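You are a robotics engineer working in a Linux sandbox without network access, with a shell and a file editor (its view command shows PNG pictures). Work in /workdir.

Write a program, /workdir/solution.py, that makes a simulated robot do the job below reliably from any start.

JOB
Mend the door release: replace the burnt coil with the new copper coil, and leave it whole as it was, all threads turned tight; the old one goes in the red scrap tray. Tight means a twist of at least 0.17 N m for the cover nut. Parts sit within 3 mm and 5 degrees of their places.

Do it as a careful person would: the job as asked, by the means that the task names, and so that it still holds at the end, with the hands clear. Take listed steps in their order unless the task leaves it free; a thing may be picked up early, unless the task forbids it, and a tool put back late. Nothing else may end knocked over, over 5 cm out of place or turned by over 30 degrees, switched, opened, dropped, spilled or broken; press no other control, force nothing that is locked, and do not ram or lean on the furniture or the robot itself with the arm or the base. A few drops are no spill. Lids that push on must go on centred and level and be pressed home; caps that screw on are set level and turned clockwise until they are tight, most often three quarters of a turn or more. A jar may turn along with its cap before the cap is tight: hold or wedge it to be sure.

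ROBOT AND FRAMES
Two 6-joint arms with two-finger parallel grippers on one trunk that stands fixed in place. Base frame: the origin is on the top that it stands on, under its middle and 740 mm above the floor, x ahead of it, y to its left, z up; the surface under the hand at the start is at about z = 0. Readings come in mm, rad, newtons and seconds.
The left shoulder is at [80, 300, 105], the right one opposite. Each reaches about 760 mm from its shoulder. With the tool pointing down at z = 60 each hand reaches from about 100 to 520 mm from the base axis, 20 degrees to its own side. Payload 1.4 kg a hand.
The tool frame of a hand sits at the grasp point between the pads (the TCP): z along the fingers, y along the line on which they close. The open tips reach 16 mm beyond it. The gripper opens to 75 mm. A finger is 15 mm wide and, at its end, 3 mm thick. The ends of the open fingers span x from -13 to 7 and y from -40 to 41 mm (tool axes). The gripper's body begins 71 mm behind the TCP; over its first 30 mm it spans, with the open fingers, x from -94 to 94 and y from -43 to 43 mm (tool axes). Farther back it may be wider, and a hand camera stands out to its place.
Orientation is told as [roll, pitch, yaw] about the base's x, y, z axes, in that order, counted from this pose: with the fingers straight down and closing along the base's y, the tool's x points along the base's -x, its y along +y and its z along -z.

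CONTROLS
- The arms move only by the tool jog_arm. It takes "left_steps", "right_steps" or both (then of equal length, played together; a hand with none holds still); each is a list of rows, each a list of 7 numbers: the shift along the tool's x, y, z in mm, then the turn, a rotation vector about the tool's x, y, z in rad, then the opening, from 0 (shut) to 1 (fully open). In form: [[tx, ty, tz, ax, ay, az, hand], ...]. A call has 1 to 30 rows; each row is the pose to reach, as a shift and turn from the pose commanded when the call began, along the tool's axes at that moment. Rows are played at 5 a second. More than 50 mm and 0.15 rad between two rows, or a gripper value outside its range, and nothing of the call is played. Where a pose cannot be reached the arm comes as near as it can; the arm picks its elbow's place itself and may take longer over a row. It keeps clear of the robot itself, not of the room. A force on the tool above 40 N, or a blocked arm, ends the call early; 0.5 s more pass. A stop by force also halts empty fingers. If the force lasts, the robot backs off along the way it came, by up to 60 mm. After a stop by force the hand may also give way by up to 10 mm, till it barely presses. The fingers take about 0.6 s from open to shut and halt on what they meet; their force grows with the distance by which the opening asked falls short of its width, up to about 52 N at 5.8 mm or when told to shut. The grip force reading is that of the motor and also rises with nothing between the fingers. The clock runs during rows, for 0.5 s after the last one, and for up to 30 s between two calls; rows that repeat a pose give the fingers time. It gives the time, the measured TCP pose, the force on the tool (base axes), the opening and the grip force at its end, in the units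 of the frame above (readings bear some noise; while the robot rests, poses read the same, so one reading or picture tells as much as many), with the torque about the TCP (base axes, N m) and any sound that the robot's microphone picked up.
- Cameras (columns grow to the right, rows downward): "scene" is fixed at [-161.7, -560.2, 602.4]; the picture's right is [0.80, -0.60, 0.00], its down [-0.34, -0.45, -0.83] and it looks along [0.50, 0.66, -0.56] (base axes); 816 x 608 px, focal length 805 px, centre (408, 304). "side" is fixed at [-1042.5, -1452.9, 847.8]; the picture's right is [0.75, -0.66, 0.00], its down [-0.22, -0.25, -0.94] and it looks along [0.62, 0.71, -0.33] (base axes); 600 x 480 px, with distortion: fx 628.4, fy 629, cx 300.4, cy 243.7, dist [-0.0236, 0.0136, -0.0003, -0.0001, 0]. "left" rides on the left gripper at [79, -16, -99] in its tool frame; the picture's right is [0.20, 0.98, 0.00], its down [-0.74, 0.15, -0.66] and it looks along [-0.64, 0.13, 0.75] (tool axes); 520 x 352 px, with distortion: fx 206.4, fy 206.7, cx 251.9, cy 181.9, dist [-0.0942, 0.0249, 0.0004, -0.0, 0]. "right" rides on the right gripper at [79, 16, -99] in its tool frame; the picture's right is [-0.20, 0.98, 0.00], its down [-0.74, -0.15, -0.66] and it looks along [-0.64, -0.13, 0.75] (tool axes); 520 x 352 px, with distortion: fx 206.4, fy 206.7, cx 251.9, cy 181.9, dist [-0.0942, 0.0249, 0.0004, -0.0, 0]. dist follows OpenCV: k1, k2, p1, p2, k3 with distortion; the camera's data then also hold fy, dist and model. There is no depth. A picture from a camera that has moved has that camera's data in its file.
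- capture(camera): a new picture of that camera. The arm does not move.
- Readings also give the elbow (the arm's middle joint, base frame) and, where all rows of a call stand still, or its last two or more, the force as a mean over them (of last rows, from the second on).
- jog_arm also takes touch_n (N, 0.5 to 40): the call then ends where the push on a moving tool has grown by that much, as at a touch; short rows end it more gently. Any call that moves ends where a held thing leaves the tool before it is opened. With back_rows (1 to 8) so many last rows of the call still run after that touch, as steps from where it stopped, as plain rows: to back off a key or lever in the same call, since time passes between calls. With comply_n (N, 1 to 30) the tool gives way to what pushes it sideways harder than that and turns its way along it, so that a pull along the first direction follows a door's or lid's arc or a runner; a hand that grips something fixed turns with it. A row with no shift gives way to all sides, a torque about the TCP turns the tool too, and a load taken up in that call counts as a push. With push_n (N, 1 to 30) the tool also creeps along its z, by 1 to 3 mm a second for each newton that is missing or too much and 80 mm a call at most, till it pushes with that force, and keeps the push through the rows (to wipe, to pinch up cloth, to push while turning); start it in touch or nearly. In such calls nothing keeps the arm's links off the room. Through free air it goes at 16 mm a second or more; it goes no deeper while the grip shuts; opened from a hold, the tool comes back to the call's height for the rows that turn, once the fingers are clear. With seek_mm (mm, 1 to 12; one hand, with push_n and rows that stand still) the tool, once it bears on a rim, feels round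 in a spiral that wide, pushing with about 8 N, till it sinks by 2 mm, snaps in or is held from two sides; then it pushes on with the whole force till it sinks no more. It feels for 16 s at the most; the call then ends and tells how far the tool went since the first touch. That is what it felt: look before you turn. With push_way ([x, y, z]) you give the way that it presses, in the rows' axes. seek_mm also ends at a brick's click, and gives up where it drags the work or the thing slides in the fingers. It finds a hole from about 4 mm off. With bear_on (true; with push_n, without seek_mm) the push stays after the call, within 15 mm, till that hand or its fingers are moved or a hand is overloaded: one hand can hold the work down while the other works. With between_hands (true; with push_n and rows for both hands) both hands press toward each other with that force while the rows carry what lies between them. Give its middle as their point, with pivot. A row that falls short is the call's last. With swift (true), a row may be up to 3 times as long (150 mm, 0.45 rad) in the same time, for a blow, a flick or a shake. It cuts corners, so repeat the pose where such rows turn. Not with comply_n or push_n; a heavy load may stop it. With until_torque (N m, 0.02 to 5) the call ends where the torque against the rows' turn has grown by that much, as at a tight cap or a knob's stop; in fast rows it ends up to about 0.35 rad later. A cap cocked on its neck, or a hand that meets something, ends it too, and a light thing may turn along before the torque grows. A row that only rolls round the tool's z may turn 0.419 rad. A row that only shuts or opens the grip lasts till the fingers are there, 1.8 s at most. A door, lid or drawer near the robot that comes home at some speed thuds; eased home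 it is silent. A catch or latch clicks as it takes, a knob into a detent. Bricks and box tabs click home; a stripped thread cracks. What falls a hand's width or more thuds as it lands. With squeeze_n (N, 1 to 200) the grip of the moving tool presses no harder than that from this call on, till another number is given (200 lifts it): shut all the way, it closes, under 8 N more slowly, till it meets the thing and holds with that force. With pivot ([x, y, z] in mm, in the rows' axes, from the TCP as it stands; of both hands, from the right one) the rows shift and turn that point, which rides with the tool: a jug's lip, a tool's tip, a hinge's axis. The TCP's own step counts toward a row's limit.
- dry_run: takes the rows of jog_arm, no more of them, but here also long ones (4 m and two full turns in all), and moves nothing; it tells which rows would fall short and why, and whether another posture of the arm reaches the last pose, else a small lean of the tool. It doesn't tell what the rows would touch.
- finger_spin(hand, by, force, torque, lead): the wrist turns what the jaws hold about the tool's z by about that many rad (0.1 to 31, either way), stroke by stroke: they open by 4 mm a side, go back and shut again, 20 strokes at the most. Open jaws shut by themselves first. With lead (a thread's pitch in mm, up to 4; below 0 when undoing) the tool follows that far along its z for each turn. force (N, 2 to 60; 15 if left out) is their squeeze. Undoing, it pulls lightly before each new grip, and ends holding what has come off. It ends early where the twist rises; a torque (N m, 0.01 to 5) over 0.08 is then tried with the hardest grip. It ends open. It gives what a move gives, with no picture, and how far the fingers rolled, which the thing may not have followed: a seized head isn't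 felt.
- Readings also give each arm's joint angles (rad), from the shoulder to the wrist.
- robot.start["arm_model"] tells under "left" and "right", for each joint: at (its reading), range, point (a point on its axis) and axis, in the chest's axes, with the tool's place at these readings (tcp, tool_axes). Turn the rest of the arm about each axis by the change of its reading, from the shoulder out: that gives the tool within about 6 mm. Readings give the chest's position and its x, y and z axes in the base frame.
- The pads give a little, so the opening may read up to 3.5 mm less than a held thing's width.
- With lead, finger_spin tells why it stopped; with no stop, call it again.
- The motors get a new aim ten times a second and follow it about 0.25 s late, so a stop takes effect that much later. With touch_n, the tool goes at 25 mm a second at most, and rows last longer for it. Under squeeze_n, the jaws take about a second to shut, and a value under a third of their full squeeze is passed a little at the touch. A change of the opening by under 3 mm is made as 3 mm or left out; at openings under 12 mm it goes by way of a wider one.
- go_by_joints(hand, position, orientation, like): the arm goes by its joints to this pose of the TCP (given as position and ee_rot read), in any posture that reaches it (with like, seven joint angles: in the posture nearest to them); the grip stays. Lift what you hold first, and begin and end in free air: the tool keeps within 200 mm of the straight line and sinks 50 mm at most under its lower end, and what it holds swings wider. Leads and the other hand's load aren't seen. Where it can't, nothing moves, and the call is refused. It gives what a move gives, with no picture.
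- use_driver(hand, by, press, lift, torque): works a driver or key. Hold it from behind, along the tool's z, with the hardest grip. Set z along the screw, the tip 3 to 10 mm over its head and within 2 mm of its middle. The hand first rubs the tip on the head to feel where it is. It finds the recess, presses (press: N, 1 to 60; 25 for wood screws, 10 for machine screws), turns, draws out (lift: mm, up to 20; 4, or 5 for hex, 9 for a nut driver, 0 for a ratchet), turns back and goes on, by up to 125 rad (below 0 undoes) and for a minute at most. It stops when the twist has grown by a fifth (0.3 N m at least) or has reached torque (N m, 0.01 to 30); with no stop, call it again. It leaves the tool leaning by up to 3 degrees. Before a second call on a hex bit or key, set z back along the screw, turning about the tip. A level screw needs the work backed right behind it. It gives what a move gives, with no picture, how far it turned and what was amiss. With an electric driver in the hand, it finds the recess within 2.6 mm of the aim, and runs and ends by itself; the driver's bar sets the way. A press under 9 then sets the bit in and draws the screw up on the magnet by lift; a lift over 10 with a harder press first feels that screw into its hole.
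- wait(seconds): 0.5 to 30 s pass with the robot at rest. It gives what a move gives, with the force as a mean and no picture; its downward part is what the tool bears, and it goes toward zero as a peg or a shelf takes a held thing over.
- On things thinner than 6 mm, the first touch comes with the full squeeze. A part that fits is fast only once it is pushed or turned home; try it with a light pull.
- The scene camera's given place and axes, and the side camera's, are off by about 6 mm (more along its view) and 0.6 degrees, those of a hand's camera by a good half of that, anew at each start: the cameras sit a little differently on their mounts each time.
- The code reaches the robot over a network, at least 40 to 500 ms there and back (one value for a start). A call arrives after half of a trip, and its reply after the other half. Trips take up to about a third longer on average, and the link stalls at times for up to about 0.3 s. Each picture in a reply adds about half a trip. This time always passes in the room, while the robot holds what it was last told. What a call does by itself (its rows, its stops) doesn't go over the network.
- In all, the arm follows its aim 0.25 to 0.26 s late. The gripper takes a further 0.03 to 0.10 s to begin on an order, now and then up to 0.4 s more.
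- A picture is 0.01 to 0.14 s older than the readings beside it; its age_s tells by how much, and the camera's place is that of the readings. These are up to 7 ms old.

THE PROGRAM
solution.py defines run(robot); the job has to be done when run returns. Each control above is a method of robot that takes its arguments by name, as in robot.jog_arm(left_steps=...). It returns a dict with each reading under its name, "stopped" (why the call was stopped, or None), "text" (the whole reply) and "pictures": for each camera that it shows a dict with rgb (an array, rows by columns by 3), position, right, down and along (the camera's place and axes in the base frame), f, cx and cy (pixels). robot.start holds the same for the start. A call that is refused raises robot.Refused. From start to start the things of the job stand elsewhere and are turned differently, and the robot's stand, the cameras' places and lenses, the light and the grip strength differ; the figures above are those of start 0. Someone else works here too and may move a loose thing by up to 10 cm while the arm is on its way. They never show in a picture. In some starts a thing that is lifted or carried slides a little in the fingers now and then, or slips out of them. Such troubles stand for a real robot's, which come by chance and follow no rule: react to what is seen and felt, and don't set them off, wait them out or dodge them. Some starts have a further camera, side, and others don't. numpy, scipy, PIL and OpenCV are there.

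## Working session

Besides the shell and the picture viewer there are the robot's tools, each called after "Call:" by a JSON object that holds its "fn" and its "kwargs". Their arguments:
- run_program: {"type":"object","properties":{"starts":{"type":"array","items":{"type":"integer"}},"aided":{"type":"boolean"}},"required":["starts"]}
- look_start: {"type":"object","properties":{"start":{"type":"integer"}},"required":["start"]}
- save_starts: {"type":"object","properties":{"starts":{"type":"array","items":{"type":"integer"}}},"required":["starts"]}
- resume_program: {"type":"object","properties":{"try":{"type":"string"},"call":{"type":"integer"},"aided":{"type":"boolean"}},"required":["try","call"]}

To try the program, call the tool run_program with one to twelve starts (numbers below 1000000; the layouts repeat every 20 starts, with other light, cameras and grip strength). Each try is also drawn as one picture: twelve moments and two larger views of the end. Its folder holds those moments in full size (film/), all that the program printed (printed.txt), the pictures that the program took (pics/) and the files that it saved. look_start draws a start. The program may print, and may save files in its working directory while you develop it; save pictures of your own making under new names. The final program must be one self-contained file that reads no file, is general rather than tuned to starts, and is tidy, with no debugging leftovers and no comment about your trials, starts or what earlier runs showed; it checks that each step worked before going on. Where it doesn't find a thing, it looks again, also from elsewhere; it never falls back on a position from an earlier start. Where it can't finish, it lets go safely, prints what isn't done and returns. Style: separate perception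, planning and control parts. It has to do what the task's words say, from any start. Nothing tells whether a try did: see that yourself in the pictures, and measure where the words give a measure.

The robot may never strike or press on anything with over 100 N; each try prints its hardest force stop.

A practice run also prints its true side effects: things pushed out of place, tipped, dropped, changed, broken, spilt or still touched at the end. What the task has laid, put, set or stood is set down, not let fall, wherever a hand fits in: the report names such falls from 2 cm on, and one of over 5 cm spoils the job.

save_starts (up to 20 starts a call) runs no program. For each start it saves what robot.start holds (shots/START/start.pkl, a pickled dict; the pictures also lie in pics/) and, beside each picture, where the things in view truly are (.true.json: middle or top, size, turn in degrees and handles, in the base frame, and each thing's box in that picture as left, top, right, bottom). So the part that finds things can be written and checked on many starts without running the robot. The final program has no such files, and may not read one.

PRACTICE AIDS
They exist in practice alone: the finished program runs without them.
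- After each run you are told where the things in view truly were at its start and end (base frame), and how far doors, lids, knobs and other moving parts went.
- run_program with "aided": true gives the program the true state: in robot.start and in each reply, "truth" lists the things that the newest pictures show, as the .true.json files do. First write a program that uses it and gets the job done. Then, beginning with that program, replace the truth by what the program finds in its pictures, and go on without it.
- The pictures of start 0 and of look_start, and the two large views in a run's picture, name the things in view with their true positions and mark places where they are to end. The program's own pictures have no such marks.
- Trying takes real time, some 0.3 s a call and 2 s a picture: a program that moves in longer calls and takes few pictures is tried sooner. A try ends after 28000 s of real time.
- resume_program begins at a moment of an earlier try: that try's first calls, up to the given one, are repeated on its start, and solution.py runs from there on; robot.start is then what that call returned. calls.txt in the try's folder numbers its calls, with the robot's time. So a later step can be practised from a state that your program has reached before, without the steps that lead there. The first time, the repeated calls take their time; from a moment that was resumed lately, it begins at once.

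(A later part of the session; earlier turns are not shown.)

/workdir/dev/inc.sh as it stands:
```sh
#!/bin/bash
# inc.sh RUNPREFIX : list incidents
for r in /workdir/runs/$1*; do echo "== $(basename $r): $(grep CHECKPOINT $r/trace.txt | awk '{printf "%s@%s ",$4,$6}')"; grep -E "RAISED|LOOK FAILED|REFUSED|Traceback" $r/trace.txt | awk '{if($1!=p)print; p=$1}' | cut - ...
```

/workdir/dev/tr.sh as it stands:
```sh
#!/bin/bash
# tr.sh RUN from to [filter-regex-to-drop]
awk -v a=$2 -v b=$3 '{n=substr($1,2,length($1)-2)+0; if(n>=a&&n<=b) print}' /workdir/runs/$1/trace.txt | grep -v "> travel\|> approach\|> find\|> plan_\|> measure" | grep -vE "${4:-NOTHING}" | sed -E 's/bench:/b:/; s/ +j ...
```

Call:
{"fn": "run_program", "kwargs": {"starts": [121,122,124,125,131,132,133,134,135,136,138,139], "aided": true}}

```text
start 121: the program ran to its end; ended at 1836 s after 662 calls; force stops 0; side effects: none; picture: runs/029_start121/film.png
truly, at the start (base frame, mm): copper coil middle [306.0, 328.0, 22.0], turned 24.0 degrees; release cover middle [235.0, 60.0, 41.0], turned -90.0 degrees; cover nut middle [235.0, 92.0, 70.0], turned -90.0 degrees; cover nut middle [235.0, 28.0, 70.0], turned -90.0 degrees; red scrap tray top [255.0, -215.0, 12.0], turned -90.0 degrees; yellow duster middle [517.0, -372.0, 21.0], its own corners [[602.0, -328.0, 1.0], [563.0, -416.0, 1.0], [567.0, -401.0, 3.0], [461.0, -282.0, 1.0]], 22% lying open; red scrap tray middle [255.0, -215.0, 22.0], turned -90.0 degrees; release leaflet middle [502.0, 103.0, 133.0], turned -90.0 degrees; orange t-shirt middle [517.0, 483.0, 44.0], its own corners (two of the hem, then the upper outer ends) [[423.0, 475.0, 4.0], [527.0, 502.0, 2.0], [436.0, 354.0, 12.0], [448.0, 542.0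, 1.0]], the middle of its top edge [627.0, 451.0, 4.0], 12% lying open; repair board middle [255.0, 50.0, 8.0], turned -90.0 degrees; release body middle [235.0, 30.0, 40.0], turned -90.0 degrees
truly, at the end (base frame, mm): copper coil middle [236.0, 60.0, 34.0], turned -91.0 degrees; release cover middle [234.0, 61.0, 41.0], turned -91.0 degrees; cover nut middle [235.0, 92.0, 70.0], turned 0.0 degrees; cover nut middle [235.0, 28.0, 70.0], turned 6.0 degrees; burnt coil middle [253.0, -217.0, 26.0], turned -180.0 degrees; red scrap tray top [255.0, -215.0, 12.0], turned -90.0 degrees; red scrap tray middle [255.0, -215.0, 22.0], turned -90.0 degrees; yellow duster middle [517.0, -372.0, 21.0], its own corners [[602.0, -328.0, 1.0], [563.0, -416.0, 1.0], [567.0, -401.0, 3.0], [461.0, -282.0, 1.0]], 22% lying open; repair board middle [255.0, 50.0, 8.0], turned -90.0 degrees; orange t-shirt middle [517.0, 483.0, 44.0], its own corners (two of the hem, then the upper outer ends) [[423.0, 475.0, 4.0], [527.0, 502.0, 2.0], [436.0, 354.0, 12.0], [448.0, 542.0, 1.0]], the middle of its top edge [627.0, 451.0, 4.0], 12% lying open; release leaflet middle [502.0, 103.0, 133.0], turned -90.0 degrees; release body middle [235.0, 30.0, 40.0], turned -90.0 degrees
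Trying again: the cover nut slipped out of the left hand.
Trying again: the cover nut slipped out of the left hand.
Trying again: the cover slipped out of the left hand.
Trying again: the burnt coil slipped out of the right hand.
Trying again: the new coil slipped out of the left hand.
Trying again: the new coil slipped out of the left hand.
Trying again: the new coil slipped out of the left hand.
OK calls 662 looks 189 t 1836.0 real 3244

start 122: the program ran to its end; ended at 1770 s after 645 calls; force stops 0; side effects: none; picture: runs/029_start122/film.png
truly, at the start (base frame, mm): copper coil middle [276.0, 381.0, 22.0], turned 120.0 degrees; release cover middle [235.0, 110.0, 41.0], turned -90.0 degrees; cover nut middle [235.0, 142.0, 70.0], turned -90.0 degrees; cover nut middle [235.0, 78.0, 70.0], turned -90.0 degrees; red scrap tray top [255.0, -165.0, 12.0], turned -90.0 degrees; yellow duster middle [517.0, -322.0, 21.0], its own corners [[602.0, -278.0, 1.0], [563.0, -366.0, 1.0], [567.0, -351.0, 3.0], [461.0, -232.0, 1.0]], 22% lying open; red scrap tray middle [255.0, -165.0, 22.0], turned -90.0 degrees; release leaflet middle [525.0, 67.0, 133.0], turned -88.0 degrees; repair board middle [255.0, 100.0, 8.0], turned -90.0 degrees; orange t-shirt middle [517.0, 533.0, 44.0], its own corners (two of the hem, then the upper outer ends) [[423.0, 525.0, 4.0], [527.0, 552.0, 2.0], [436.0, 404.0, 12.0], [448.0, 592.0, 1.0]], the middle of its top edge [627.0, 501.0, 4.0], 12% lying open; release body middle [235.0, 80.0, 40.0], turned -90.0 degrees; brown postal box back wall middle [354.0, -315.0, -193.0], turned to -0.0 degrees (shut 90.0, open 0.0); brown postal box lid middle [455.0, -315.0, -193.0], turned to 0.0 degrees (shut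 90.0, open 0.0); brown postal box right lid wing middle [458.0, -420.0, -193.0], turned to 0.0 degrees (shut 90.0, open 0.0); brown postal box lid flap middle [551.0, -315.0, -193.0], turned to 0.0 degrees (shut 90.0, open 0.0); brown postal box middle [248.0, -315.0, -193.0], turned -90.0 degrees
truly, at the end (base frame, mm): copper coil middle [235.0, 110.0, 34.0], turned 90.0 degrees; release cover middle [234.0, 111.0, 41.0], turned -90.0 degrees; cover nut middle [235.0, 142.0, 70.0], turned -136.0 degrees; cover nut middle [235.0, 78.0, 70.0], turned 43.0 degrees; burnt coil middle [255.0, -168.0, 26.0], turned -180.0 degrees; red scrap tray top [255.0, -167.0, 12.0], turned -90.0 degrees; red scrap tray middle [255.0, -167.0, 22.0], turned -90.0 degrees; repair board middle [255.0, 100.0, 8.0], turned -90.0 degrees; yellow duster middle [517.0, -322.0, 21.0], its own corners [[602.0, -278.0, 1.0], [563.0, -366.0, 1.0], [567.0, -351.0, 3.0], [461.0, -232.0, 1.0]], 22% lying open; release body middle [235.0, 80.0, 40.0], turned -90.0 degrees; orange t-shirt middle [517.0, 533.0, 44.0], its own corners (two of the hem, then the upper outer ends) [[423.0, 525.0, 4.0], [527.0, 552.0, 2.0], [436.0, 404.0, 12.0], [448.0, 592.0, 1.0]], the middle of its top edge [627.0, 501.0, 4.0], 12% lying open; brown postal box middle [248.0, -315.0, -193.0], turned -90.0 degrees; brown postal box back wall middle [354.0, -315.0, -193.0], turned to -0.0 degrees (shut 90.0, open 0.0); release leaflet middle [525.0, 67.0, 133.0], turned -88.0 degrees; brown postal box lid middle [455.0, -315.0, -193.0], turned to 0.0 degrees (shut 90.0, open 0.0); brown postal box right lid wing middle [458.0, -420.0, -193.0], turned to 0.0 degrees (shut 90.0, open 0.0)
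truly, parts that move: brown postal box back wall turns from 90 (shut) to 0 (open) degrees: -0 at the start, -0 to -0 on the way, -0 at the end; brown postal box lid turns from 90 (shut) to 0 (open) degrees: 0 at the start, 0 to 0 on the way, 0 at the end; brown postal box right lid wing turns from 90 (shut) to 0 (open) degrees: 0 at the start, 0 to 0 on the way, 0 at the end; brown postal box lid flap turns from 90 (shut) to 0 (open) degrees: 0 at the start, 0 to 0 on the way, 0 at the end
Trying again: the cover slipped out of the left hand.
Trying again: the left hand does not settle at the scrap tray.
Trying again: the burnt coil slipped out of the right hand.
Trying again: the new coil is not where it was.
Trying again: the new coil slipped out of the left hand.
Trying again: the cover slipped out of the left hand.
OK calls 645 looks 186 t 1770.2 real 3070

start 124: the program ran to its end; ended at 1573 s after 624 calls; force stops 0; side effects: none; picture: runs/029_start124/film.png
truly, at the start (base frame, mm): copper coil middle [402.0, 213.0, 22.0], turned 16.0 degrees; release cover middle [285.0, 60.0, 41.0], turned -90.0 degrees; cover nut middle [285.0, 92.0, 70.0], turned -90.0 degrees; cover nut middle [285.0, 28.0, 70.0], turned -90.0 degrees; red scrap tray middle [305.0, -215.0, 22.0], turned -90.0 degrees; yellow duster middle [567.0, -372.0, 21.0], its own corners [[652.0, -328.0, 1.0], [613.0, -416.0, 1.0], [617.0, -401.0, 3.0], [511.0, -282.0, 1.0]], 22% lying open; release leaflet middle [560.0, 101.0, 133.0], turned -89.0 degrees; orange t-shirt middle [567.0, 483.0, 44.0], its own corners (two of the hem, then the upper outer ends) [[473.0, 475.0, 4.0], [577.0, 502.0, 2.0], [486.0, 354.0, 12.0], [498.0, 542.0, 1.0]], the middle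 of its top edge [677.0, 451.0, 4.0], 12% lying open; repair board middle [305.0, 50.0, 8.0], turned -90.0 degrees; release body middle [285.0, 30.0, 40.0], turned -90.0 degrees
truly, at the end (base frame, mm): copper coil middle [285.0, 60.0, 34.0], turned -90.0 degrees; release cover middle [285.0, 60.0, 41.0], turned -90.0 degrees; cover nut middle [286.0, 92.0, 70.0], turned 94.0 degrees; cover nut middle [285.0, 28.0, 70.0], turned 23.0 degrees; burnt coil middle [305.0, -216.0, 26.0], turned -180.0 degrees; red scrap tray top [305.0, -215.0, 12.0], turned -90.0 degrees; red scrap tray middle [305.0, -215.0, 22.0], turned -90.0 degrees; repair board middle [305.0, 50.0, 8.0], turned -90.0 degrees; yellow duster middle [567.0, -372.0, 21.0], its own corners [[652.0, -328.0, 1.0], [613.0, -416.0, 1.0], [617.0, -401.0, 3.0], [511.0, -282.0, 1.0]], 22% lying open; release body middle [285.0, 30.0, 40.0], turned -90.0 degrees; orange t-shirt middle [567.0, 483.0, 44.0], its own corners (two of the hem, then the upper outer ends) [[473.0, 475.0, 4.0], [577.0, 502.0, 2.0], [486.0, 354.0, 12.0], [498.0, 542.0, 1.0]], the middle of its top edge [677.0, 451.0, 4.0], 12% lying open; release leaflet middle [560.0, 101.0, 133.0], turned -89.0 degrees
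Trying again: the cover nut slipped out of the left hand.
Trying again: the burnt coil slipped out of the right hand.
Trying again: the new coil slipped out of the left hand.
Trying again: the cover nut slipped out of the left hand.
OK calls 624 looks 175 t 1572.5 real 2416

start 125: the program ran to its end; ended at 1607 s after 545 calls; force stops 0; side effects: none; picture: runs/029_start125/film.png
truly, at the start (base frame, mm): copper coil middle [452.0, 192.0, 22.0], turned -179.0 degrees; release cover middle [335.0, 10.0, 41.0], turned -90.0 degrees; cover nut middle [335.0, 42.0, 70.0], turned -90.0 degrees; cover nut middle [335.0, -22.0, 70.0], turned -90.0 degrees; red scrap tray top [355.0, -265.0, 12.0], turned -90.0 degrees; red scrap tray middle [355.0, -265.0, 22.0], turned -90.0 degrees; orange t-shirt middle [617.0, 433.0, 44.0], its own corners (two of the hem, then the upper outer ends) [[523.0, 425.0, 4.0], [627.0, 452.0, 2.0], [536.0, 304.0, 12.0], [548.0, 492.0, 1.0]], the middle of its top edge [727.0, 401.0, 4.0], 12% lying open; yellow duster middle [617.0, -422.0, 21.0], its own corners [[702.0, -378.0, 1.0], [663.0, -466.0, 1.0], [667.0, -451.0, 3.0], [561.0, -332.0, 1.0]], 22% lying open; release body middle [335.0, -20.0, 40.0], turned -90.0 degrees; repair board middle [355.0, 0.0, 8.0], turned -90.0 degrees; release leaflet middle [626.0, 48.0, 133.0], turned -88.0 degrees
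truly, at the end (base frame, mm): copper coil middle [335.0, 10.0, 34.0], turned 90.0 degrees; release cover middle [335.0, 10.0, 41.0], turned -90.0 degrees; cover nut middle [335.0, 43.0, 70.0], turned -76.0 degrees; cover nut middle [335.0, -21.0, 70.0], turned 8.0 degrees; burnt coil middle [355.0, -265.0, 26.0], turned -180.0 degrees; red scrap tray middle [355.0, -265.0, 22.0], turned -90.0 degrees; release body middle [335.0, -19.0, 40.0], turned -90.0 degrees; repair board middle [355.0, 0.0, 8.0], turned -90.0 degrees; orange t-shirt middle [617.0, 433.0, 44.0], its own corners (two of the hem, then the upper outer ends) [[523.0, 425.0, 4.0], [627.0, 452.0, 2.0], [536.0, 304.0, 12.0], [548.0, 492.0, 1.0]], the middle of its top edge [727.0, 401.0, 4.0], 12% lying open; yellow duster middle [617.0, -422.0, 21.0], its own corners [[702.0, -378.0, 1.0], [663.0, -466.0, 1.0], [667.0, -451.0, 3.0], [561.0, -332.0, 1.0]], 22% lying open; release leaflet middle [626.0, 48.0, 133.0], turned -88.0 degrees
Trying again: the cover slipped out of the left hand.
OK calls 545 looks 146 t 1606.5 real 2813

start 131: the program ran to its end; ended at 1071 s after 334 calls; force stops 1, the hardest at 40 N; side effects: none; picture: runs/029_start131/film.png
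truly, at the start (base frame, mm): copper coil middle [329.0, 367.0, 22.0], turned 131.0 degrees; release cover middle [285.0, 60.0, 41.0], turned -90.0 degrees; cover nut middle [285.0, 92.0, 70.0], turned -90.0 degrees; cover nut middle [285.0, 28.0, 70.0], turned -90.0 degrees; red scrap tray middle [305.0, -215.0, 22.0], turned -90.0 degrees; yellow duster middle [567.0, -372.0, 21.0], its own corners [[652.0, -328.0, 1.0], [613.0, -416.0, 1.0], [617.0, -401.0, 3.0], [511.0, -282.0, 1.0]], 22% lying open; orange t-shirt middle [567.0, 483.0, 44.0], its own corners (two of the hem, then the upper outer ends) [[473.0, 475.0, 4.0], [577.0, 502.0, 2.0], [486.0, 354.0, 12.0], [498.0, 542.0, 1.0]], the middle of its top edge [677.0, 451.0, 4.0], 12% lying open; repair board middle [305.0, 50.0, 8.0], turned -90.0 degrees; release leaflet middle [565.0, 34.0, 133.0], turned -90.0 degrees; release body middle [285.0, 30.0, 40.0], turned -90.0 degrees
truly, at the end (base frame, mm): copper coil middle [275.0, 303.0, 21.0], turned 64.0 degrees; coil retainer middle [217.0, 54.0, 13.0], turned -90.0 degrees; release cover middle [384.0, 139.0, 29.0], turned -90.0 degrees; cover nut middle [278.0, 166.0, 16.0], turned 95.0 degrees; cover nut middle [368.0, 31.0, 16.0], turned 63.0 degrees; burnt coil middle [305.0, -216.0, 26.0], turned -179.0 degrees; red scrap tray top [305.0, -215.0, 12.0], turned -90.0 degrees; red scrap tray middle [305.0, -215.0, 22.0], turned -90.0 degrees; repair board middle [305.0, 50.0, 8.0], turned -90.0 degrees; release body middle [286.0, 30.0, 40.0], turned -90.0 degrees; yellow duster middle [567.0, -372.0, 21.0], its own corners [[652.0, -328.0, 1.0], [613.0, -416.0, 1.0], [617.0, -401.0, 3.0], [511.0, -282.0, 1.0]], 22% lying open; orange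 t-shirt middle [567.0, 483.0, 44.0], its own corners (two of the hem, then the upper outer ends) [[473.0, 475.0, 4.0], [577.0, 502.0, 2.0], [486.0, 354.0, 12.0], [498.0, 542.0, 1.0]], the middle of its top edge [677.0, 451.0, 4.0], 12% lying open; release leaflet middle [565.0, 34.0, 133.0], turned -90.0 degrees
Trying again: the cover nut slipped out of the left hand.
Trying again: stopped in row 11 (left hand): the force on the tool passed its limit at 40 N (the readings are from after the stop); the commanded pose is now the measured one.
Trying again: the cover slipped out of the left hand.
Trying again: the new coil slipped out of the left hand.
Trying again: the new coil had to be drawn clear.
Trying again: the left arm fell short of a pose.
Trying again: the left arm fell short of a pose.
Trying again: the left arm fell short of a pose.
Trying again: the left arm fell short of a pose.
Trying again: the left arm fell short of a pose.
STOPPED at step 9 fit the new coil it found no way there; nothing moved
While withdrawing: the left arm fell short of a pose.
FAILED calls 333 looks 83 t 1070.8 real 1967

start 132: the program ran to its end; ended at 1447 s after 503 calls; force stops 0; side effects: none; picture: runs/029_start132/film.png
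truly, at the start (base frame, mm): copper coil middle [258.0, 182.0, 22.0], turned -66.0 degrees; release cover middle [235.0, -90.0, 41.0], turned -90.0 degrees; cover nut middle [235.0, -58.0, 70.0], turned -90.0 degrees; cover nut middle [235.0, -122.0, 70.0], turned -90.0 degrees; red scrap tray top [255.0, -365.0, 12.0], turned -90.0 degrees; orange t-shirt middle [516.0, 333.0, 43.0], its own corners (two of the hem, then the upper outer ends) [[423.0, 325.0, 3.0], [527.0, 352.0, 2.0], [437.0, 204.0, 12.0], [448.0, 392.0, 1.0]], the middle of its top edge [627.0, 301.0, 4.0], 12% lying open; red scrap tray middle [255.0, -365.0, 22.0], turned -90.0 degrees; release leaflet middle [523.0, -86.0, 133.0], turned -89.0 degrees; release body middle [235.0, -120.0, 40.0], turned -90.0 degrees; repair board middle [255.0, -100.0, 8.0], turned -90.0 degrees; yellow duster middle [517.0, -522.0, 21.0], its own corners [[602.0, -478.0, 1.0], [563.0, -566.0, 1.0], [567.0, -551.0, 3.0], [461.0, -432.0, 1.0]], 22% lying open
truly, at the end (base frame, mm): copper coil middle [235.0, -89.0, 34.0], turned -90.0 degrees; coil retainer middle [235.0, -90.0, 53.0], turned -90.0 degrees; release cover middle [235.0, -90.0, 41.0], turned -90.0 degrees; cover nut middle [235.0, -57.0, 70.0], turned 88.0 degrees; cover nut middle [235.0, -121.0, 70.0], turned 83.0 degrees; burnt coil middle [255.0, -366.0, 26.0], turned -179.0 degrees; red scrap tray top [255.0, -365.0, 12.0], turned -90.0 degrees; red scrap tray middle [255.0, -365.0, 22.0], turned -90.0 degrees; release body middle [235.0, -119.0, 40.0], turned -90.0 degrees; orange t-shirt middle [516.0, 333.0, 43.0], its own corners (two of the hem, then the upper outer ends) [[423.0, 325.0, 3.0], [527.0, 352.0, 2.0], [437.0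, 204.0, 12.0], [448.0, 392.0, 1.0]], the middle of its top edge [627.0, 301.0, 4.0], 12% lying open; repair board middle [255.0, -100.0, 8.0], turned -90.0 degrees; yellow duster middle [517.0, -522.0, 21.0], its own corners [[602.0, -478.0, 1.0], [563.0, -566.0, 1.0], [567.0, -551.0, 3.0], [461.0, -432.0, 1.0]], 22% lying open; release leaflet middle [523.0, -86.0, 133.0], turned -89.0 degrees
Trying again: the cover nut slipped out of the right hand.
OK calls 503 looks 129 t 1446.4 real 2100

start 133: the program ran to its end; ended at 1803 s after 709 calls; force stops 0; side effects: none; picture: runs/029_start133/film.png
truly, at the start (base frame, mm): copper coil middle [452.0, -12.0, 22.0], turned 99.0 degrees; release cover middle [335.0, -90.0, 41.0], turned -90.0 degrees; cover nut middle [335.0, -58.0, 70.0], turned -90.0 degrees; cover nut middle [335.0, -122.0, 70.0], turned -90.0 degrees; red scrap tray top [355.0, -365.0, 12.0], turned -90.0 degrees; red scrap tray middle [355.0, -365.0, 22.0], turned -90.0 degrees; release body middle [335.0, -120.0, 40.0], turned -90.0 degrees; repair board middle [355.0, -100.0, 8.0], turned -90.0 degrees; orange t-shirt middle [617.0, 333.0, 44.0], its own corners (two of the hem, then the upper outer ends) [[523.0, 325.0, 4.0], [627.0, 352.0, 2.0], [536.0, 204.0, 12.0], [548.0, 392.0, 1.0]], the middle of its top edge [727.0, 301.0, 4.0], 12% lying open; release leaflet middle [629.0, -100.0, 133.0], turned -90.0 degrees; yellow duster middle [617.0, -522.0, 21.0], its own corners [[702.0, -478.0, 1.0], [663.0, -566.0, 1.0], [667.0, -551.0, 3.0], [561.0, -432.0, 1.0]], 22% lying open
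truly, at the end (base frame, mm): copper coil middle [335.0, -90.0, 34.0], turned -90.0 degrees; coil retainer middle [336.0, -90.0, 53.0], turned -90.0 degrees; release cover middle [334.0, -90.0, 41.0], turned -90.0 degrees; cover nut middle [335.0, -58.0, 70.0], turned 54.0 degrees; cover nut middle [335.0, -122.0, 70.0], turned -39.0 degrees; burnt coil middle [354.0, -365.0, 26.0], turned 180.0 degrees; red scrap tray top [355.0, -365.0, 12.0], turned -90.0 degrees; red scrap tray middle [355.0, -365.0, 22.0], turned -90.0 degrees; release body middle [335.0, -120.0, 40.0], turned -90.0 degrees; repair board middle [355.0, -100.0, 8.0], turned -90.0 degrees; orange t-shirt middle [617.0, 333.0, 44.0], its own corners (two of the hem, then the upper outer ends) [[523.0, 325.0, 4.0], [627.0, 352.0, 2.0], [536.0, 204.0, 12.0], [548.0, 392.0, 1.0]], the middle of its top edge [727.0, 301.0, 4.0], 12% lying open; yellow duster middle [617.0, -522.0, 21.0], its own corners [[702.0, -478.0, 1.0], [663.0, -566.0, 1.0], [667.0, -551.0, 3.0], [561.0, -432.0, 1.0]], 22% lying open; release leaflet middle [629.0, -100.0, 133.0], turned -90.0 degrees
Trying again: the cover slipped out of the right hand.
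Trying again: the burnt coil slipped out of the right hand.
Trying again: the cover is not where it was.
Trying again: injected.
Trying again: the cover is not where it was.
OK calls 709 looks 207 t 1802.5 real 3243

start 134: the program ran to its end; ended at 1944 s after 701 calls; force stops 1, the hardest at 40 N; side effects: none; picture: runs/029_start134/film.png
truly, at the start (base frame, mm): copper coil middle [382.0, 268.0, 22.0], turned 47.0 degrees; release cover middle [335.0, 10.0, 41.0], turned -90.0 degrees; cover nut middle [335.0, 42.0, 70.0], turned -90.0 degrees; cover nut middle [335.0, -22.0, 70.0], turned -90.0 degrees; red scrap tray top [355.0, -265.0, 12.0], turned -90.0 degrees; red scrap tray middle [355.0, -265.0, 22.0], turned -90.0 degrees; yellow duster middle [617.0, -422.0, 21.0], its own corners [[702.0, -378.0, 1.0], [663.0, -466.0, 1.0], [667.0, -451.0, 3.0], [561.0, -332.0, 1.0]], 22% lying open; orange t-shirt middle [617.0, 433.0, 44.0], its own corners (two of the hem, then the upper outer ends) [[523.0, 425.0, 4.0], [627.0, 452.0, 2.0], [536.0, 304.0, 12.0], [548.0, 492.0, 1.0]], the middle of its top edge [727.0, 401.0, 4.0], 12% lying open; release body middle [335.0, -20.0, 40.0], turned -90.0 degrees; repair board middle [355.0, 0.0, 8.0], turned -90.0 degrees; release leaflet middle [633.0, 21.0, 133.0], turned -90.0 degrees
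truly, at the end (base frame, mm): copper coil middle [335.0, 10.0, 34.0], turned -90.0 degrees; release cover middle [335.0, 10.0, 41.0], turned -90.0 degrees; cover nut middle [335.0, 42.0, 70.0], turned 43.0 degrees; cover nut middle [335.0, -22.0, 70.0], turned 49.0 degrees; burnt coil middle [350.0, -262.0, 26.0], turned 180.0 degrees; red scrap tray top [350.0, -263.0, 12.0], turned -91.0 degrees; red scrap tray middle [350.0, -263.0, 22.0], turned -91.0 degrees; release body middle [335.0, -20.0, 40.0], turned -90.0 degrees; repair board middle [355.0, 0.0, 8.0], turned -90.0 degrees; yellow duster middle [617.0, -422.0, 21.0], its own corners [[702.0, -378.0, 1.0], [663.0, -466.0, 1.0], [667.0, -451.0, 3.0], [561.0, -332.0, 1.0]], 22% lying open; orange t-shirt middle [617.0, 433.0, 44.0], its own corners (two of the hem, then the upper outer ends) [[523.0, 425.0, 4.0], [627.0, 452.0, 2.0], [536.0, 304.0, 12.0], [548.0, 492.0, 1.0]], the middle of its top edge [727.0, 401.0, 4.0], 12% lying open
Trying again: the cover slipped out of the right hand.
Trying again: the burnt coil slipped out of the right hand.
Trying again: the jaws do not have the burnt coil squarely.
Trying again: the burnt coil slipped out of the right hand.
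Trying again: stopped in row 5 (right hand): the force on the tool passed its limit at 40 N (the readings are from after the stop); the commanded pose is now the measured one.
Trying again: the right hand does not settle at the burnt coil.
OK calls 701 looks 210 t 1943.9 real 3203

start 135: the program ran to its end; ended at 1761 s after 723 calls; force stops 0; side effects: none; picture: runs/029_start135/film.png
truly, at the start (base frame, mm): copper coil middle [344.0, 352.0, 22.0], turned 146.0 degrees; release cover middle [285.0, 60.0, 41.0], turned -90.0 degrees; cover nut middle [285.0, 92.0, 70.0], turned -90.0 degrees; cover nut middle [285.0, 28.0, 70.0], turned -90.0 degrees; red scrap tray top [305.0, -215.0, 12.0], turned -90.0 degrees; red scrap tray middle [305.0, -215.0, 22.0], turned -90.0 degrees; yellow duster middle [567.0, -372.0, 21.0], its own corners [[652.0, -328.0, 1.0], [613.0, -416.0, 1.0], [617.0, -401.0, 3.0], [511.0, -282.0, 1.0]], 22% lying open; orange t-shirt middle [567.0, 483.0, 44.0], its own corners (two of the hem, then the upper outer ends) [[473.0, 475.0, 4.0], [577.0, 502.0, 2.0], [486.0, 354.0, 12.0], [498.0, 542.0, 1.0]], the middle of its top edge [677.0, 451.0, 4.0], 12% lying open; repair board middle [305.0, 50.0, 8.0], turned -90.0 degrees; release leaflet middle [564.0, 27.0, 133.0], turned -92.0 degrees; release body middle [285.0, 30.0, 40.0], turned -90.0 degrees; brown postal box right lid wing middle [508.0, -470.0, -193.0], turned to 0.0 degrees (shut 90.0, open 0.0)
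truly, at the end (base frame, mm): copper coil middle [285.0, 60.0, 34.0], turned 89.0 degrees; coil retainer middle [285.0, 61.0, 53.0], turned -90.0 degrees; release cover middle [284.0, 61.0, 41.0], turned -90.0 degrees; cover nut middle [285.0, 92.0, 70.0], turned 5.0 degrees; cover nut middle [285.0, 28.0, 70.0], turned 127.0 degrees; burnt coil middle [304.0, -214.0, 26.0], turned -180.0 degrees; red scrap tray top [305.0, -214.0, 12.0], turned -90.0 degrees; red scrap tray middle [305.0, -214.0, 22.0], turned -90.0 degrees; repair board middle [305.0, 50.0, 8.0], turned -90.0 degrees; yellow duster middle [567.0, -372.0, 21.0], its own corners [[652.0, -328.0, 1.0], [613.0, -416.0, 1.0], [617.0, -401.0, 3.0], [511.0, -282.0, 1.0]], 22% lying open; release body middle [285.0, 30.0, 40.0], turned -90.0 degrees; orange t-shirt middle [567.0, 483.0, 44.0], its own corners (two of the hem, then the upper outer ends) [[473.0, 475.0, 4.0], [577.0, 502.0, 2.0], [486.0, 354.0, 12.0], [498.0, 542.0, 1.0]], the middle of its top edge [677.0, 451.0, 4.0], 12% lying open; release leaflet middle [565.0, 27.0, 133.0], turned -92.0 degrees; brown postal box right lid wing middle [508.0, -470.0, -193.0], turned to 0.0 degrees (shut 90.0, open 0.0)
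truly, parts that move: brown postal box right lid wing turns from 90 (shut) to 0 (open) degrees: 0 at the start, 0 to 0 on the way, 0 at the end
Trying again: the cover nut slipped out of the left hand.
Trying again: the cover nut is not where it was.
Trying again: the cover nut does not go in.
OK calls 723 looks 219 t 1760.7 real 2594

start 136: the program ran to its end; ended at 2089 s after 746 calls; force stops 0; side effects: none; picture: runs/029_start136/film.png
truly, at the start (base frame, mm): copper coil middle [445.0, 121.0, 22.0], turned -168.0 degrees; release cover middle [335.0, 10.0, 41.0], turned -90.0 degrees; cover nut middle [335.0, 42.0, 70.0], turned -90.0 degrees; cover nut middle [335.0, -22.0, 70.0], turned -90.0 degrees; red scrap tray top [355.0, -265.0, 12.0], turned -90.0 degrees; red scrap tray middle [355.0, -265.0, 22.0], turned -90.0 degrees; yellow duster middle [617.0, -422.0, 21.0], its own corners [[702.0, -378.0, 1.0], [663.0, -466.0, 1.0], [667.0, -451.0, 3.0], [561.0, -332.0, 1.0]], 22% lying open; orange t-shirt middle [617.0, 433.0, 44.0], its own corners (two of the hem, then the upper outer ends) [[523.0, 425.0, 4.0], [627.0, 452.0, 2.0], [536.0, 304.0, 12.0], [548.0, 492.0, 1.0]], the middle of its top edge [727.0, 401.0, 4.0], 12% lying open; release body middle [335.0, -20.0, 40.0], turned -90.0 degrees; repair board middle [355.0, 0.0, 8.0], turned -90.0 degrees; release leaflet middle [618.0, -12.0, 133.0], turned -94.0 degrees
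truly, at the end (base frame, mm): copper coil middle [335.0, 10.0, 34.0], turned -90.0 degrees; coil retainer middle [335.0, 10.0, 53.0], turned -90.0 degrees; release cover middle [334.0, 9.0, 41.0], turned -90.0 degrees; cover nut middle [335.0, 42.0, 70.0], turned 40.0 degrees; cover nut middle [335.0, -22.0, 70.0], turned 65.0 degrees; burnt coil middle [353.0, -266.0, 26.0], turned -179.0 degrees; red scrap tray top [355.0, -265.0, 12.0], turned -90.0 degrees; red scrap tray middle [355.0, -265.0, 22.0], turned -90.0 degrees; release body middle [335.0, -20.0, 40.0], turned -90.0 degrees; repair board middle [355.0, 0.0, 8.0], turned -90.0 degrees; yellow duster middle [617.0, -422.0, 21.0], its own corners [[702.0, -378.0, 1.0], [663.0, -466.0, 1.0], [667.0, -451.0, 3.0], [561.0, -332.0, 1.0]], 22% lying open; orange t-shirt middle [617.0, 433.0, 44.0], its own corners (two of the hem, then the upper outer ends) [[523.0, 425.0, 4.0], [627.0, 452.0, 2.0], [536.0, 304.0, 12.0], [548.0, 492.0, 1.0]], the middle of its top edge [727.0, 401.0, 4.0], 12% lying open
Trying again: the cover nut slipped out of the right hand.
Trying again: the burnt coil slipped out of the right hand.
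Trying again: the burnt coil slipped out of the right hand.
Trying again: the left hand does not settle at the new coil.
Trying again: the new coil slipped out of the left hand.
Trying again: the cover nut slipped out of the left hand.
OK calls 746 looks 229 t 2089.2 real 3209

start 138: the program ran to its end; ended at 1908 s after 730 calls; force stops 0; side effects: none; picture: runs/029_start138/film.png
truly, at the start (base frame, mm): copper coil middle [253.0, 291.0, 22.0], turned -177.0 degrees; release cover middle [285.0, 60.0, 41.0], turned -90.0 degrees; cover nut middle [285.0, 92.0, 70.0], turned -90.0 degrees; cover nut middle [285.0, 28.0, 70.0], turned -90.0 degrees; red scrap tray top [305.0, -215.0, 12.0], turned -90.0 degrees; red scrap tray middle [305.0, -215.0, 22.0], turned -90.0 degrees; yellow duster middle [567.0, -372.0, 21.0], its own corners [[652.0, -328.0, 1.0], [613.0, -416.0, 1.0], [617.0, -401.0, 3.0], [511.0, -282.0, 1.0]], 22% lying open; orange t-shirt middle [567.0, 483.0, 44.0], its own corners (two of the hem, then the upper outer ends) [[473.0, 475.0, 4.0], [577.0, 502.0, 2.0], [486.0, 354.0, 12.0], [498.0, 542.0, 1.0]], the middle of its top edge [677.0, 451.0, 4.0], 12% lying open; release leaflet middle [575.0, 73.0, 133.0], turned -92.0 degrees; repair board middle [305.0, 50.0, 8.0], turned -90.0 degrees; release body middle [285.0, 30.0, 40.0], turned -90.0 degrees; brown postal box right back ear middle [404.0, -480.0, -193.0], turned to 0.0 degrees (shut 90.0, open 0.0); brown postal box right lid wing middle [508.0, -470.0, -193.0], turned to 0.0 degrees (shut 90.0, open 0.0)
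truly, at the end (base frame, mm): copper coil middle [286.0, 61.0, 34.0], turned 90.0 degrees; release cover middle [285.0, 61.0, 41.0], turned -90.0 degrees; cover nut middle [285.0, 92.0, 70.0], turned 0.0 degrees; cover nut middle [285.0, 28.0, 70.0], turned 48.0 degrees; burnt coil middle [305.0, -215.0, 26.0], turned -180.0 degrees; red scrap tray top [305.0, -215.0, 12.0], turned -90.0 degrees; red scrap tray middle [305.0, -215.0, 22.0], turned -90.0 degrees; repair board middle [305.0, 50.0, 8.0], turned -90.0 degrees; yellow duster middle [567.0, -372.0, 21.0], its own corners [[652.0, -328.0, 1.0], [613.0, -416.0, 1.0], [617.0, -401.0, 3.0], [511.0, -282.0, 1.0]], 22% lying open; release body middle [285.0, 30.0, 40.0], turned -90.0 degrees; orange t-shirt middle [567.0, 483.0, 44.0], its own corners (two of the hem, then the upper outer ends) [[473.0, 475.0, 4.0], [577.0, 502.0, 2.0], [486.0, 354.0, 12.0], [498.0, 542.0, 1.0]], the middle of its top edge [677.0, 451.0, 4.0], 12% lying open; brown postal box right back ear middle [404.0, -480.0, -193.0], turned to 0.0 degrees (shut 90.0, open 0.0); release leaflet middle [575.0, 73.0, 133.0], turned -92.0 degrees; brown postal box right lid wing middle [508.0, -470.0, -193.0], turned to 0.0 degrees (shut 90.0, open 0.0)
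truly, parts that move: brown postal box right back ear turns from 90 (shut) to 0 (open) degrees: 0 at the start, 0 to 0 on the way, 0 at the end; brown postal box right lid wing turns from 90 (shut) to 0 (open) degrees: 0 at the start, 0 to 0 on the way, 0 at the end
Trying again: the cover slipped out of the left hand.
Trying again: the new coil is not where it was.
Trying again: injected.
Trying again: the retainer bar slipped out of the left hand.
Trying again: the cover slipped out of the left hand.
Trying again: the cover nut slipped out of the left hand.
OK calls 730 looks 221 t 1907.6 real 3345

start 139: the program ran to its end; ended at 1303 s after 492 calls; force stops 0; side effects: none; picture: runs/029_start139/film.png
truly, at the start (base frame, mm): copper coil middle [327.0, 312.0, 22.0], turned -102.0 degrees; release cover middle [335.0, 10.0, 41.0], turned -90.0 degrees; cover nut middle [335.0, 42.0, 70.0], turned -90.0 degrees; cover nut middle [335.0, -22.0, 70.0], turned -90.0 degrees; red scrap tray top [355.0, -265.0, 12.0], turned -90.0 degrees; red scrap tray middle [355.0, -265.0, 22.0], turned -90.0 degrees; yellow duster middle [617.0, -422.0, 21.0], its own corners [[702.0, -378.0, 1.0], [663.0, -466.0, 1.0], [667.0, -451.0, 3.0], [561.0, -332.0, 1.0]], 22% lying open; orange t-shirt middle [617.0, 433.0, 44.0], its own corners (two of the hem, then the upper outer ends) [[523.0, 425.0, 4.0], [627.0, 452.0, 2.0], [536.0, 304.0, 12.0], [548.0, 492.0, 1.0]], the middle of its top edge [727.0, 401.0, 4.0], 12% lying open; release body middle [335.0, -20.0, 40.0], turned -90.0 degrees; repair board middle [355.0, 0.0, 8.0], turned -90.0 degrees; release leaflet middle [622.0, -23.0, 133.0], turned -88.0 degrees
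truly, at the end (base frame, mm): copper coil middle [348.0, 66.0, 37.0], turned 87.0 degrees; release cover middle [349.0, 65.0, 44.0], turned -93.0 degrees; cover nut middle [357.0, 167.0, 9.0], turned -127.0 degrees; cover nut middle [268.0, 42.0, 19.0], turned 95.0 degrees; burnt coil middle [347.0, -235.0, 27.0], turned 167.0 degrees; red scrap tray top [353.0, -206.0, 13.0], turned -93.0 degrees; red scrap tray middle [353.0, -206.0, 23.0], turned -93.0 degrees; repair board middle [367.0, 56.0, 11.0], turned -93.0 degrees; release body middle [346.0, 36.0, 43.0], turned -93.0 degrees; orange t-shirt middle [617.0, 433.0, 44.0], its own corners (two of the hem, then the upper outer ends) [[523.0, 425.0, 4.0], [627.0, 452.0, 2.0], [536.0, 304.0, 12.0], [548.0, 492.0, 1.0]], the middle of its top edge [727.0, 401.0, 4.0], 12% lying open; yellow duster middle [617.0, -422.0, 21.0], its own corners [[702.0, -378.0, 1.0], [663.0, -466.0, 1.0], [667.0, -451.0, 3.0], [561.0, -332.0, 1.0]], 22% lying open
Trying again: the cover nut slipped out of the left hand.
Trying again: the cover nut slipped out of the right hand.
Trying again: the burnt coil slipped out of the right hand.
Trying again: the cover nut is not where it was.
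Trying again: the cover nut is not where it was.
Trying again: the burnt coil is not where it was.
Trying again: the left hand does not make out the bench.
Trying again: the left hand does not make out the bench.
Trying again: the left hand does not make out the bench.
Trying again: the cover nut is not where it was.
Trying again: the left hand does not make out the bench.
Trying again: the left hand does not make out the bench.
Trying again: the cover nut is not where it was.
STOPPED at step 12 screw a cover nut on tight it went wrong too often
FAILED calls 492 looks 163 t 1303.0 real 2985
```

```bash
cd /workdir; cp dev/core027.py solution.py
```

```text
(no output)
```

```bash
cd /workdir; dev/inc.sh 029_start139; cat dev/ts.sh dev/tt.py
```

```text
== 029_start139: 0@0 1@7 2@14 3@14 4@14 5@118 6@226 7@243 8@260 9@314 10@336 11@356 12@384 
[93] < travel RAISED the cover nut slipped out of the left hand
[198] < travel RAISED the cover nut slipped out of the right hand
[269] < travel RAISED the burnt coil slipped out of the right hand
[386] < pick RAISED the cover nut is not where it was
[413] < seek_fallen RAISED the cover nut is not where it was
[444] < find RAISED the burnt coil is not where it was
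[452] LOOK FAILED (1.8 100.6 69.4)(0.1 0.2 57.8)
[465] LOOK FAILED (1.0 109.4 70.4)(-0.2 0.1 57.0)
[468] LOOK FAILED (-0.6 103.5 134.7)(-0.2 -0.0 0.1)
[471] < find RAISED the cover nut is not where it was
[478] LOOK FAILED (1.2 109.9 69.5)(-0.1 0.1 56.6)
[485] LOOK FAILED (-1.0 104.9 69.3)(-0.1 -0.3 58.8)
[490] < seek_fallen RAISED the cover nut is not where it was
#!/bin/bash
F="run \(|> settle|> press|< measure|< .*RAISED.*XXXX|> recover|(left|right) [0-9]+  w [0-9.]+ F.*Mz -?[0-9.]+ $"; S='s/ (nutA|nutB|cover|bar|tray|coil|burnt):[0-9.]+\/[0-9]+( |$)/ /g; s/ (nutA|nutB|cover|bar|tray|coil|burnt):[0-9.]+\/[0-9]+( |$)/ /g; s/jump \([^)]*\)//'
W=400 /workdir/dev/tr.sh $1 $2 $3 "$F|${4:-NOTHING}" | sed -E "$S" | cut -c1-${C:-190}
# tt.py RUN from to name-substring : truth of things at looks
import sys,glob; sys.path.insert(0,'/workdir/dev')
from wrap import *
last=None
for x in sorted(glob.glob('/workdir/runs/%s/look_*.pkl'%sys.argv[1])):
    n=int(x[-8:-4])
    if int(sys.argv[2])<=n<=int(sys.argv[3]):
        s=pickle.load(open(x,'rb'))
        t=[(t['name'][:12],f(np.array(t['centre'])-s['origin'],0),t['yaw'],t['tilt'],t['foot_top_z']) for t in s['truth'] if any(k in t['name'] for k in sys.argv[4].split(','))]
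        if t!=last: print(n,*[' '.join(map(str,u))+' |' for u in t])
        last=t
```

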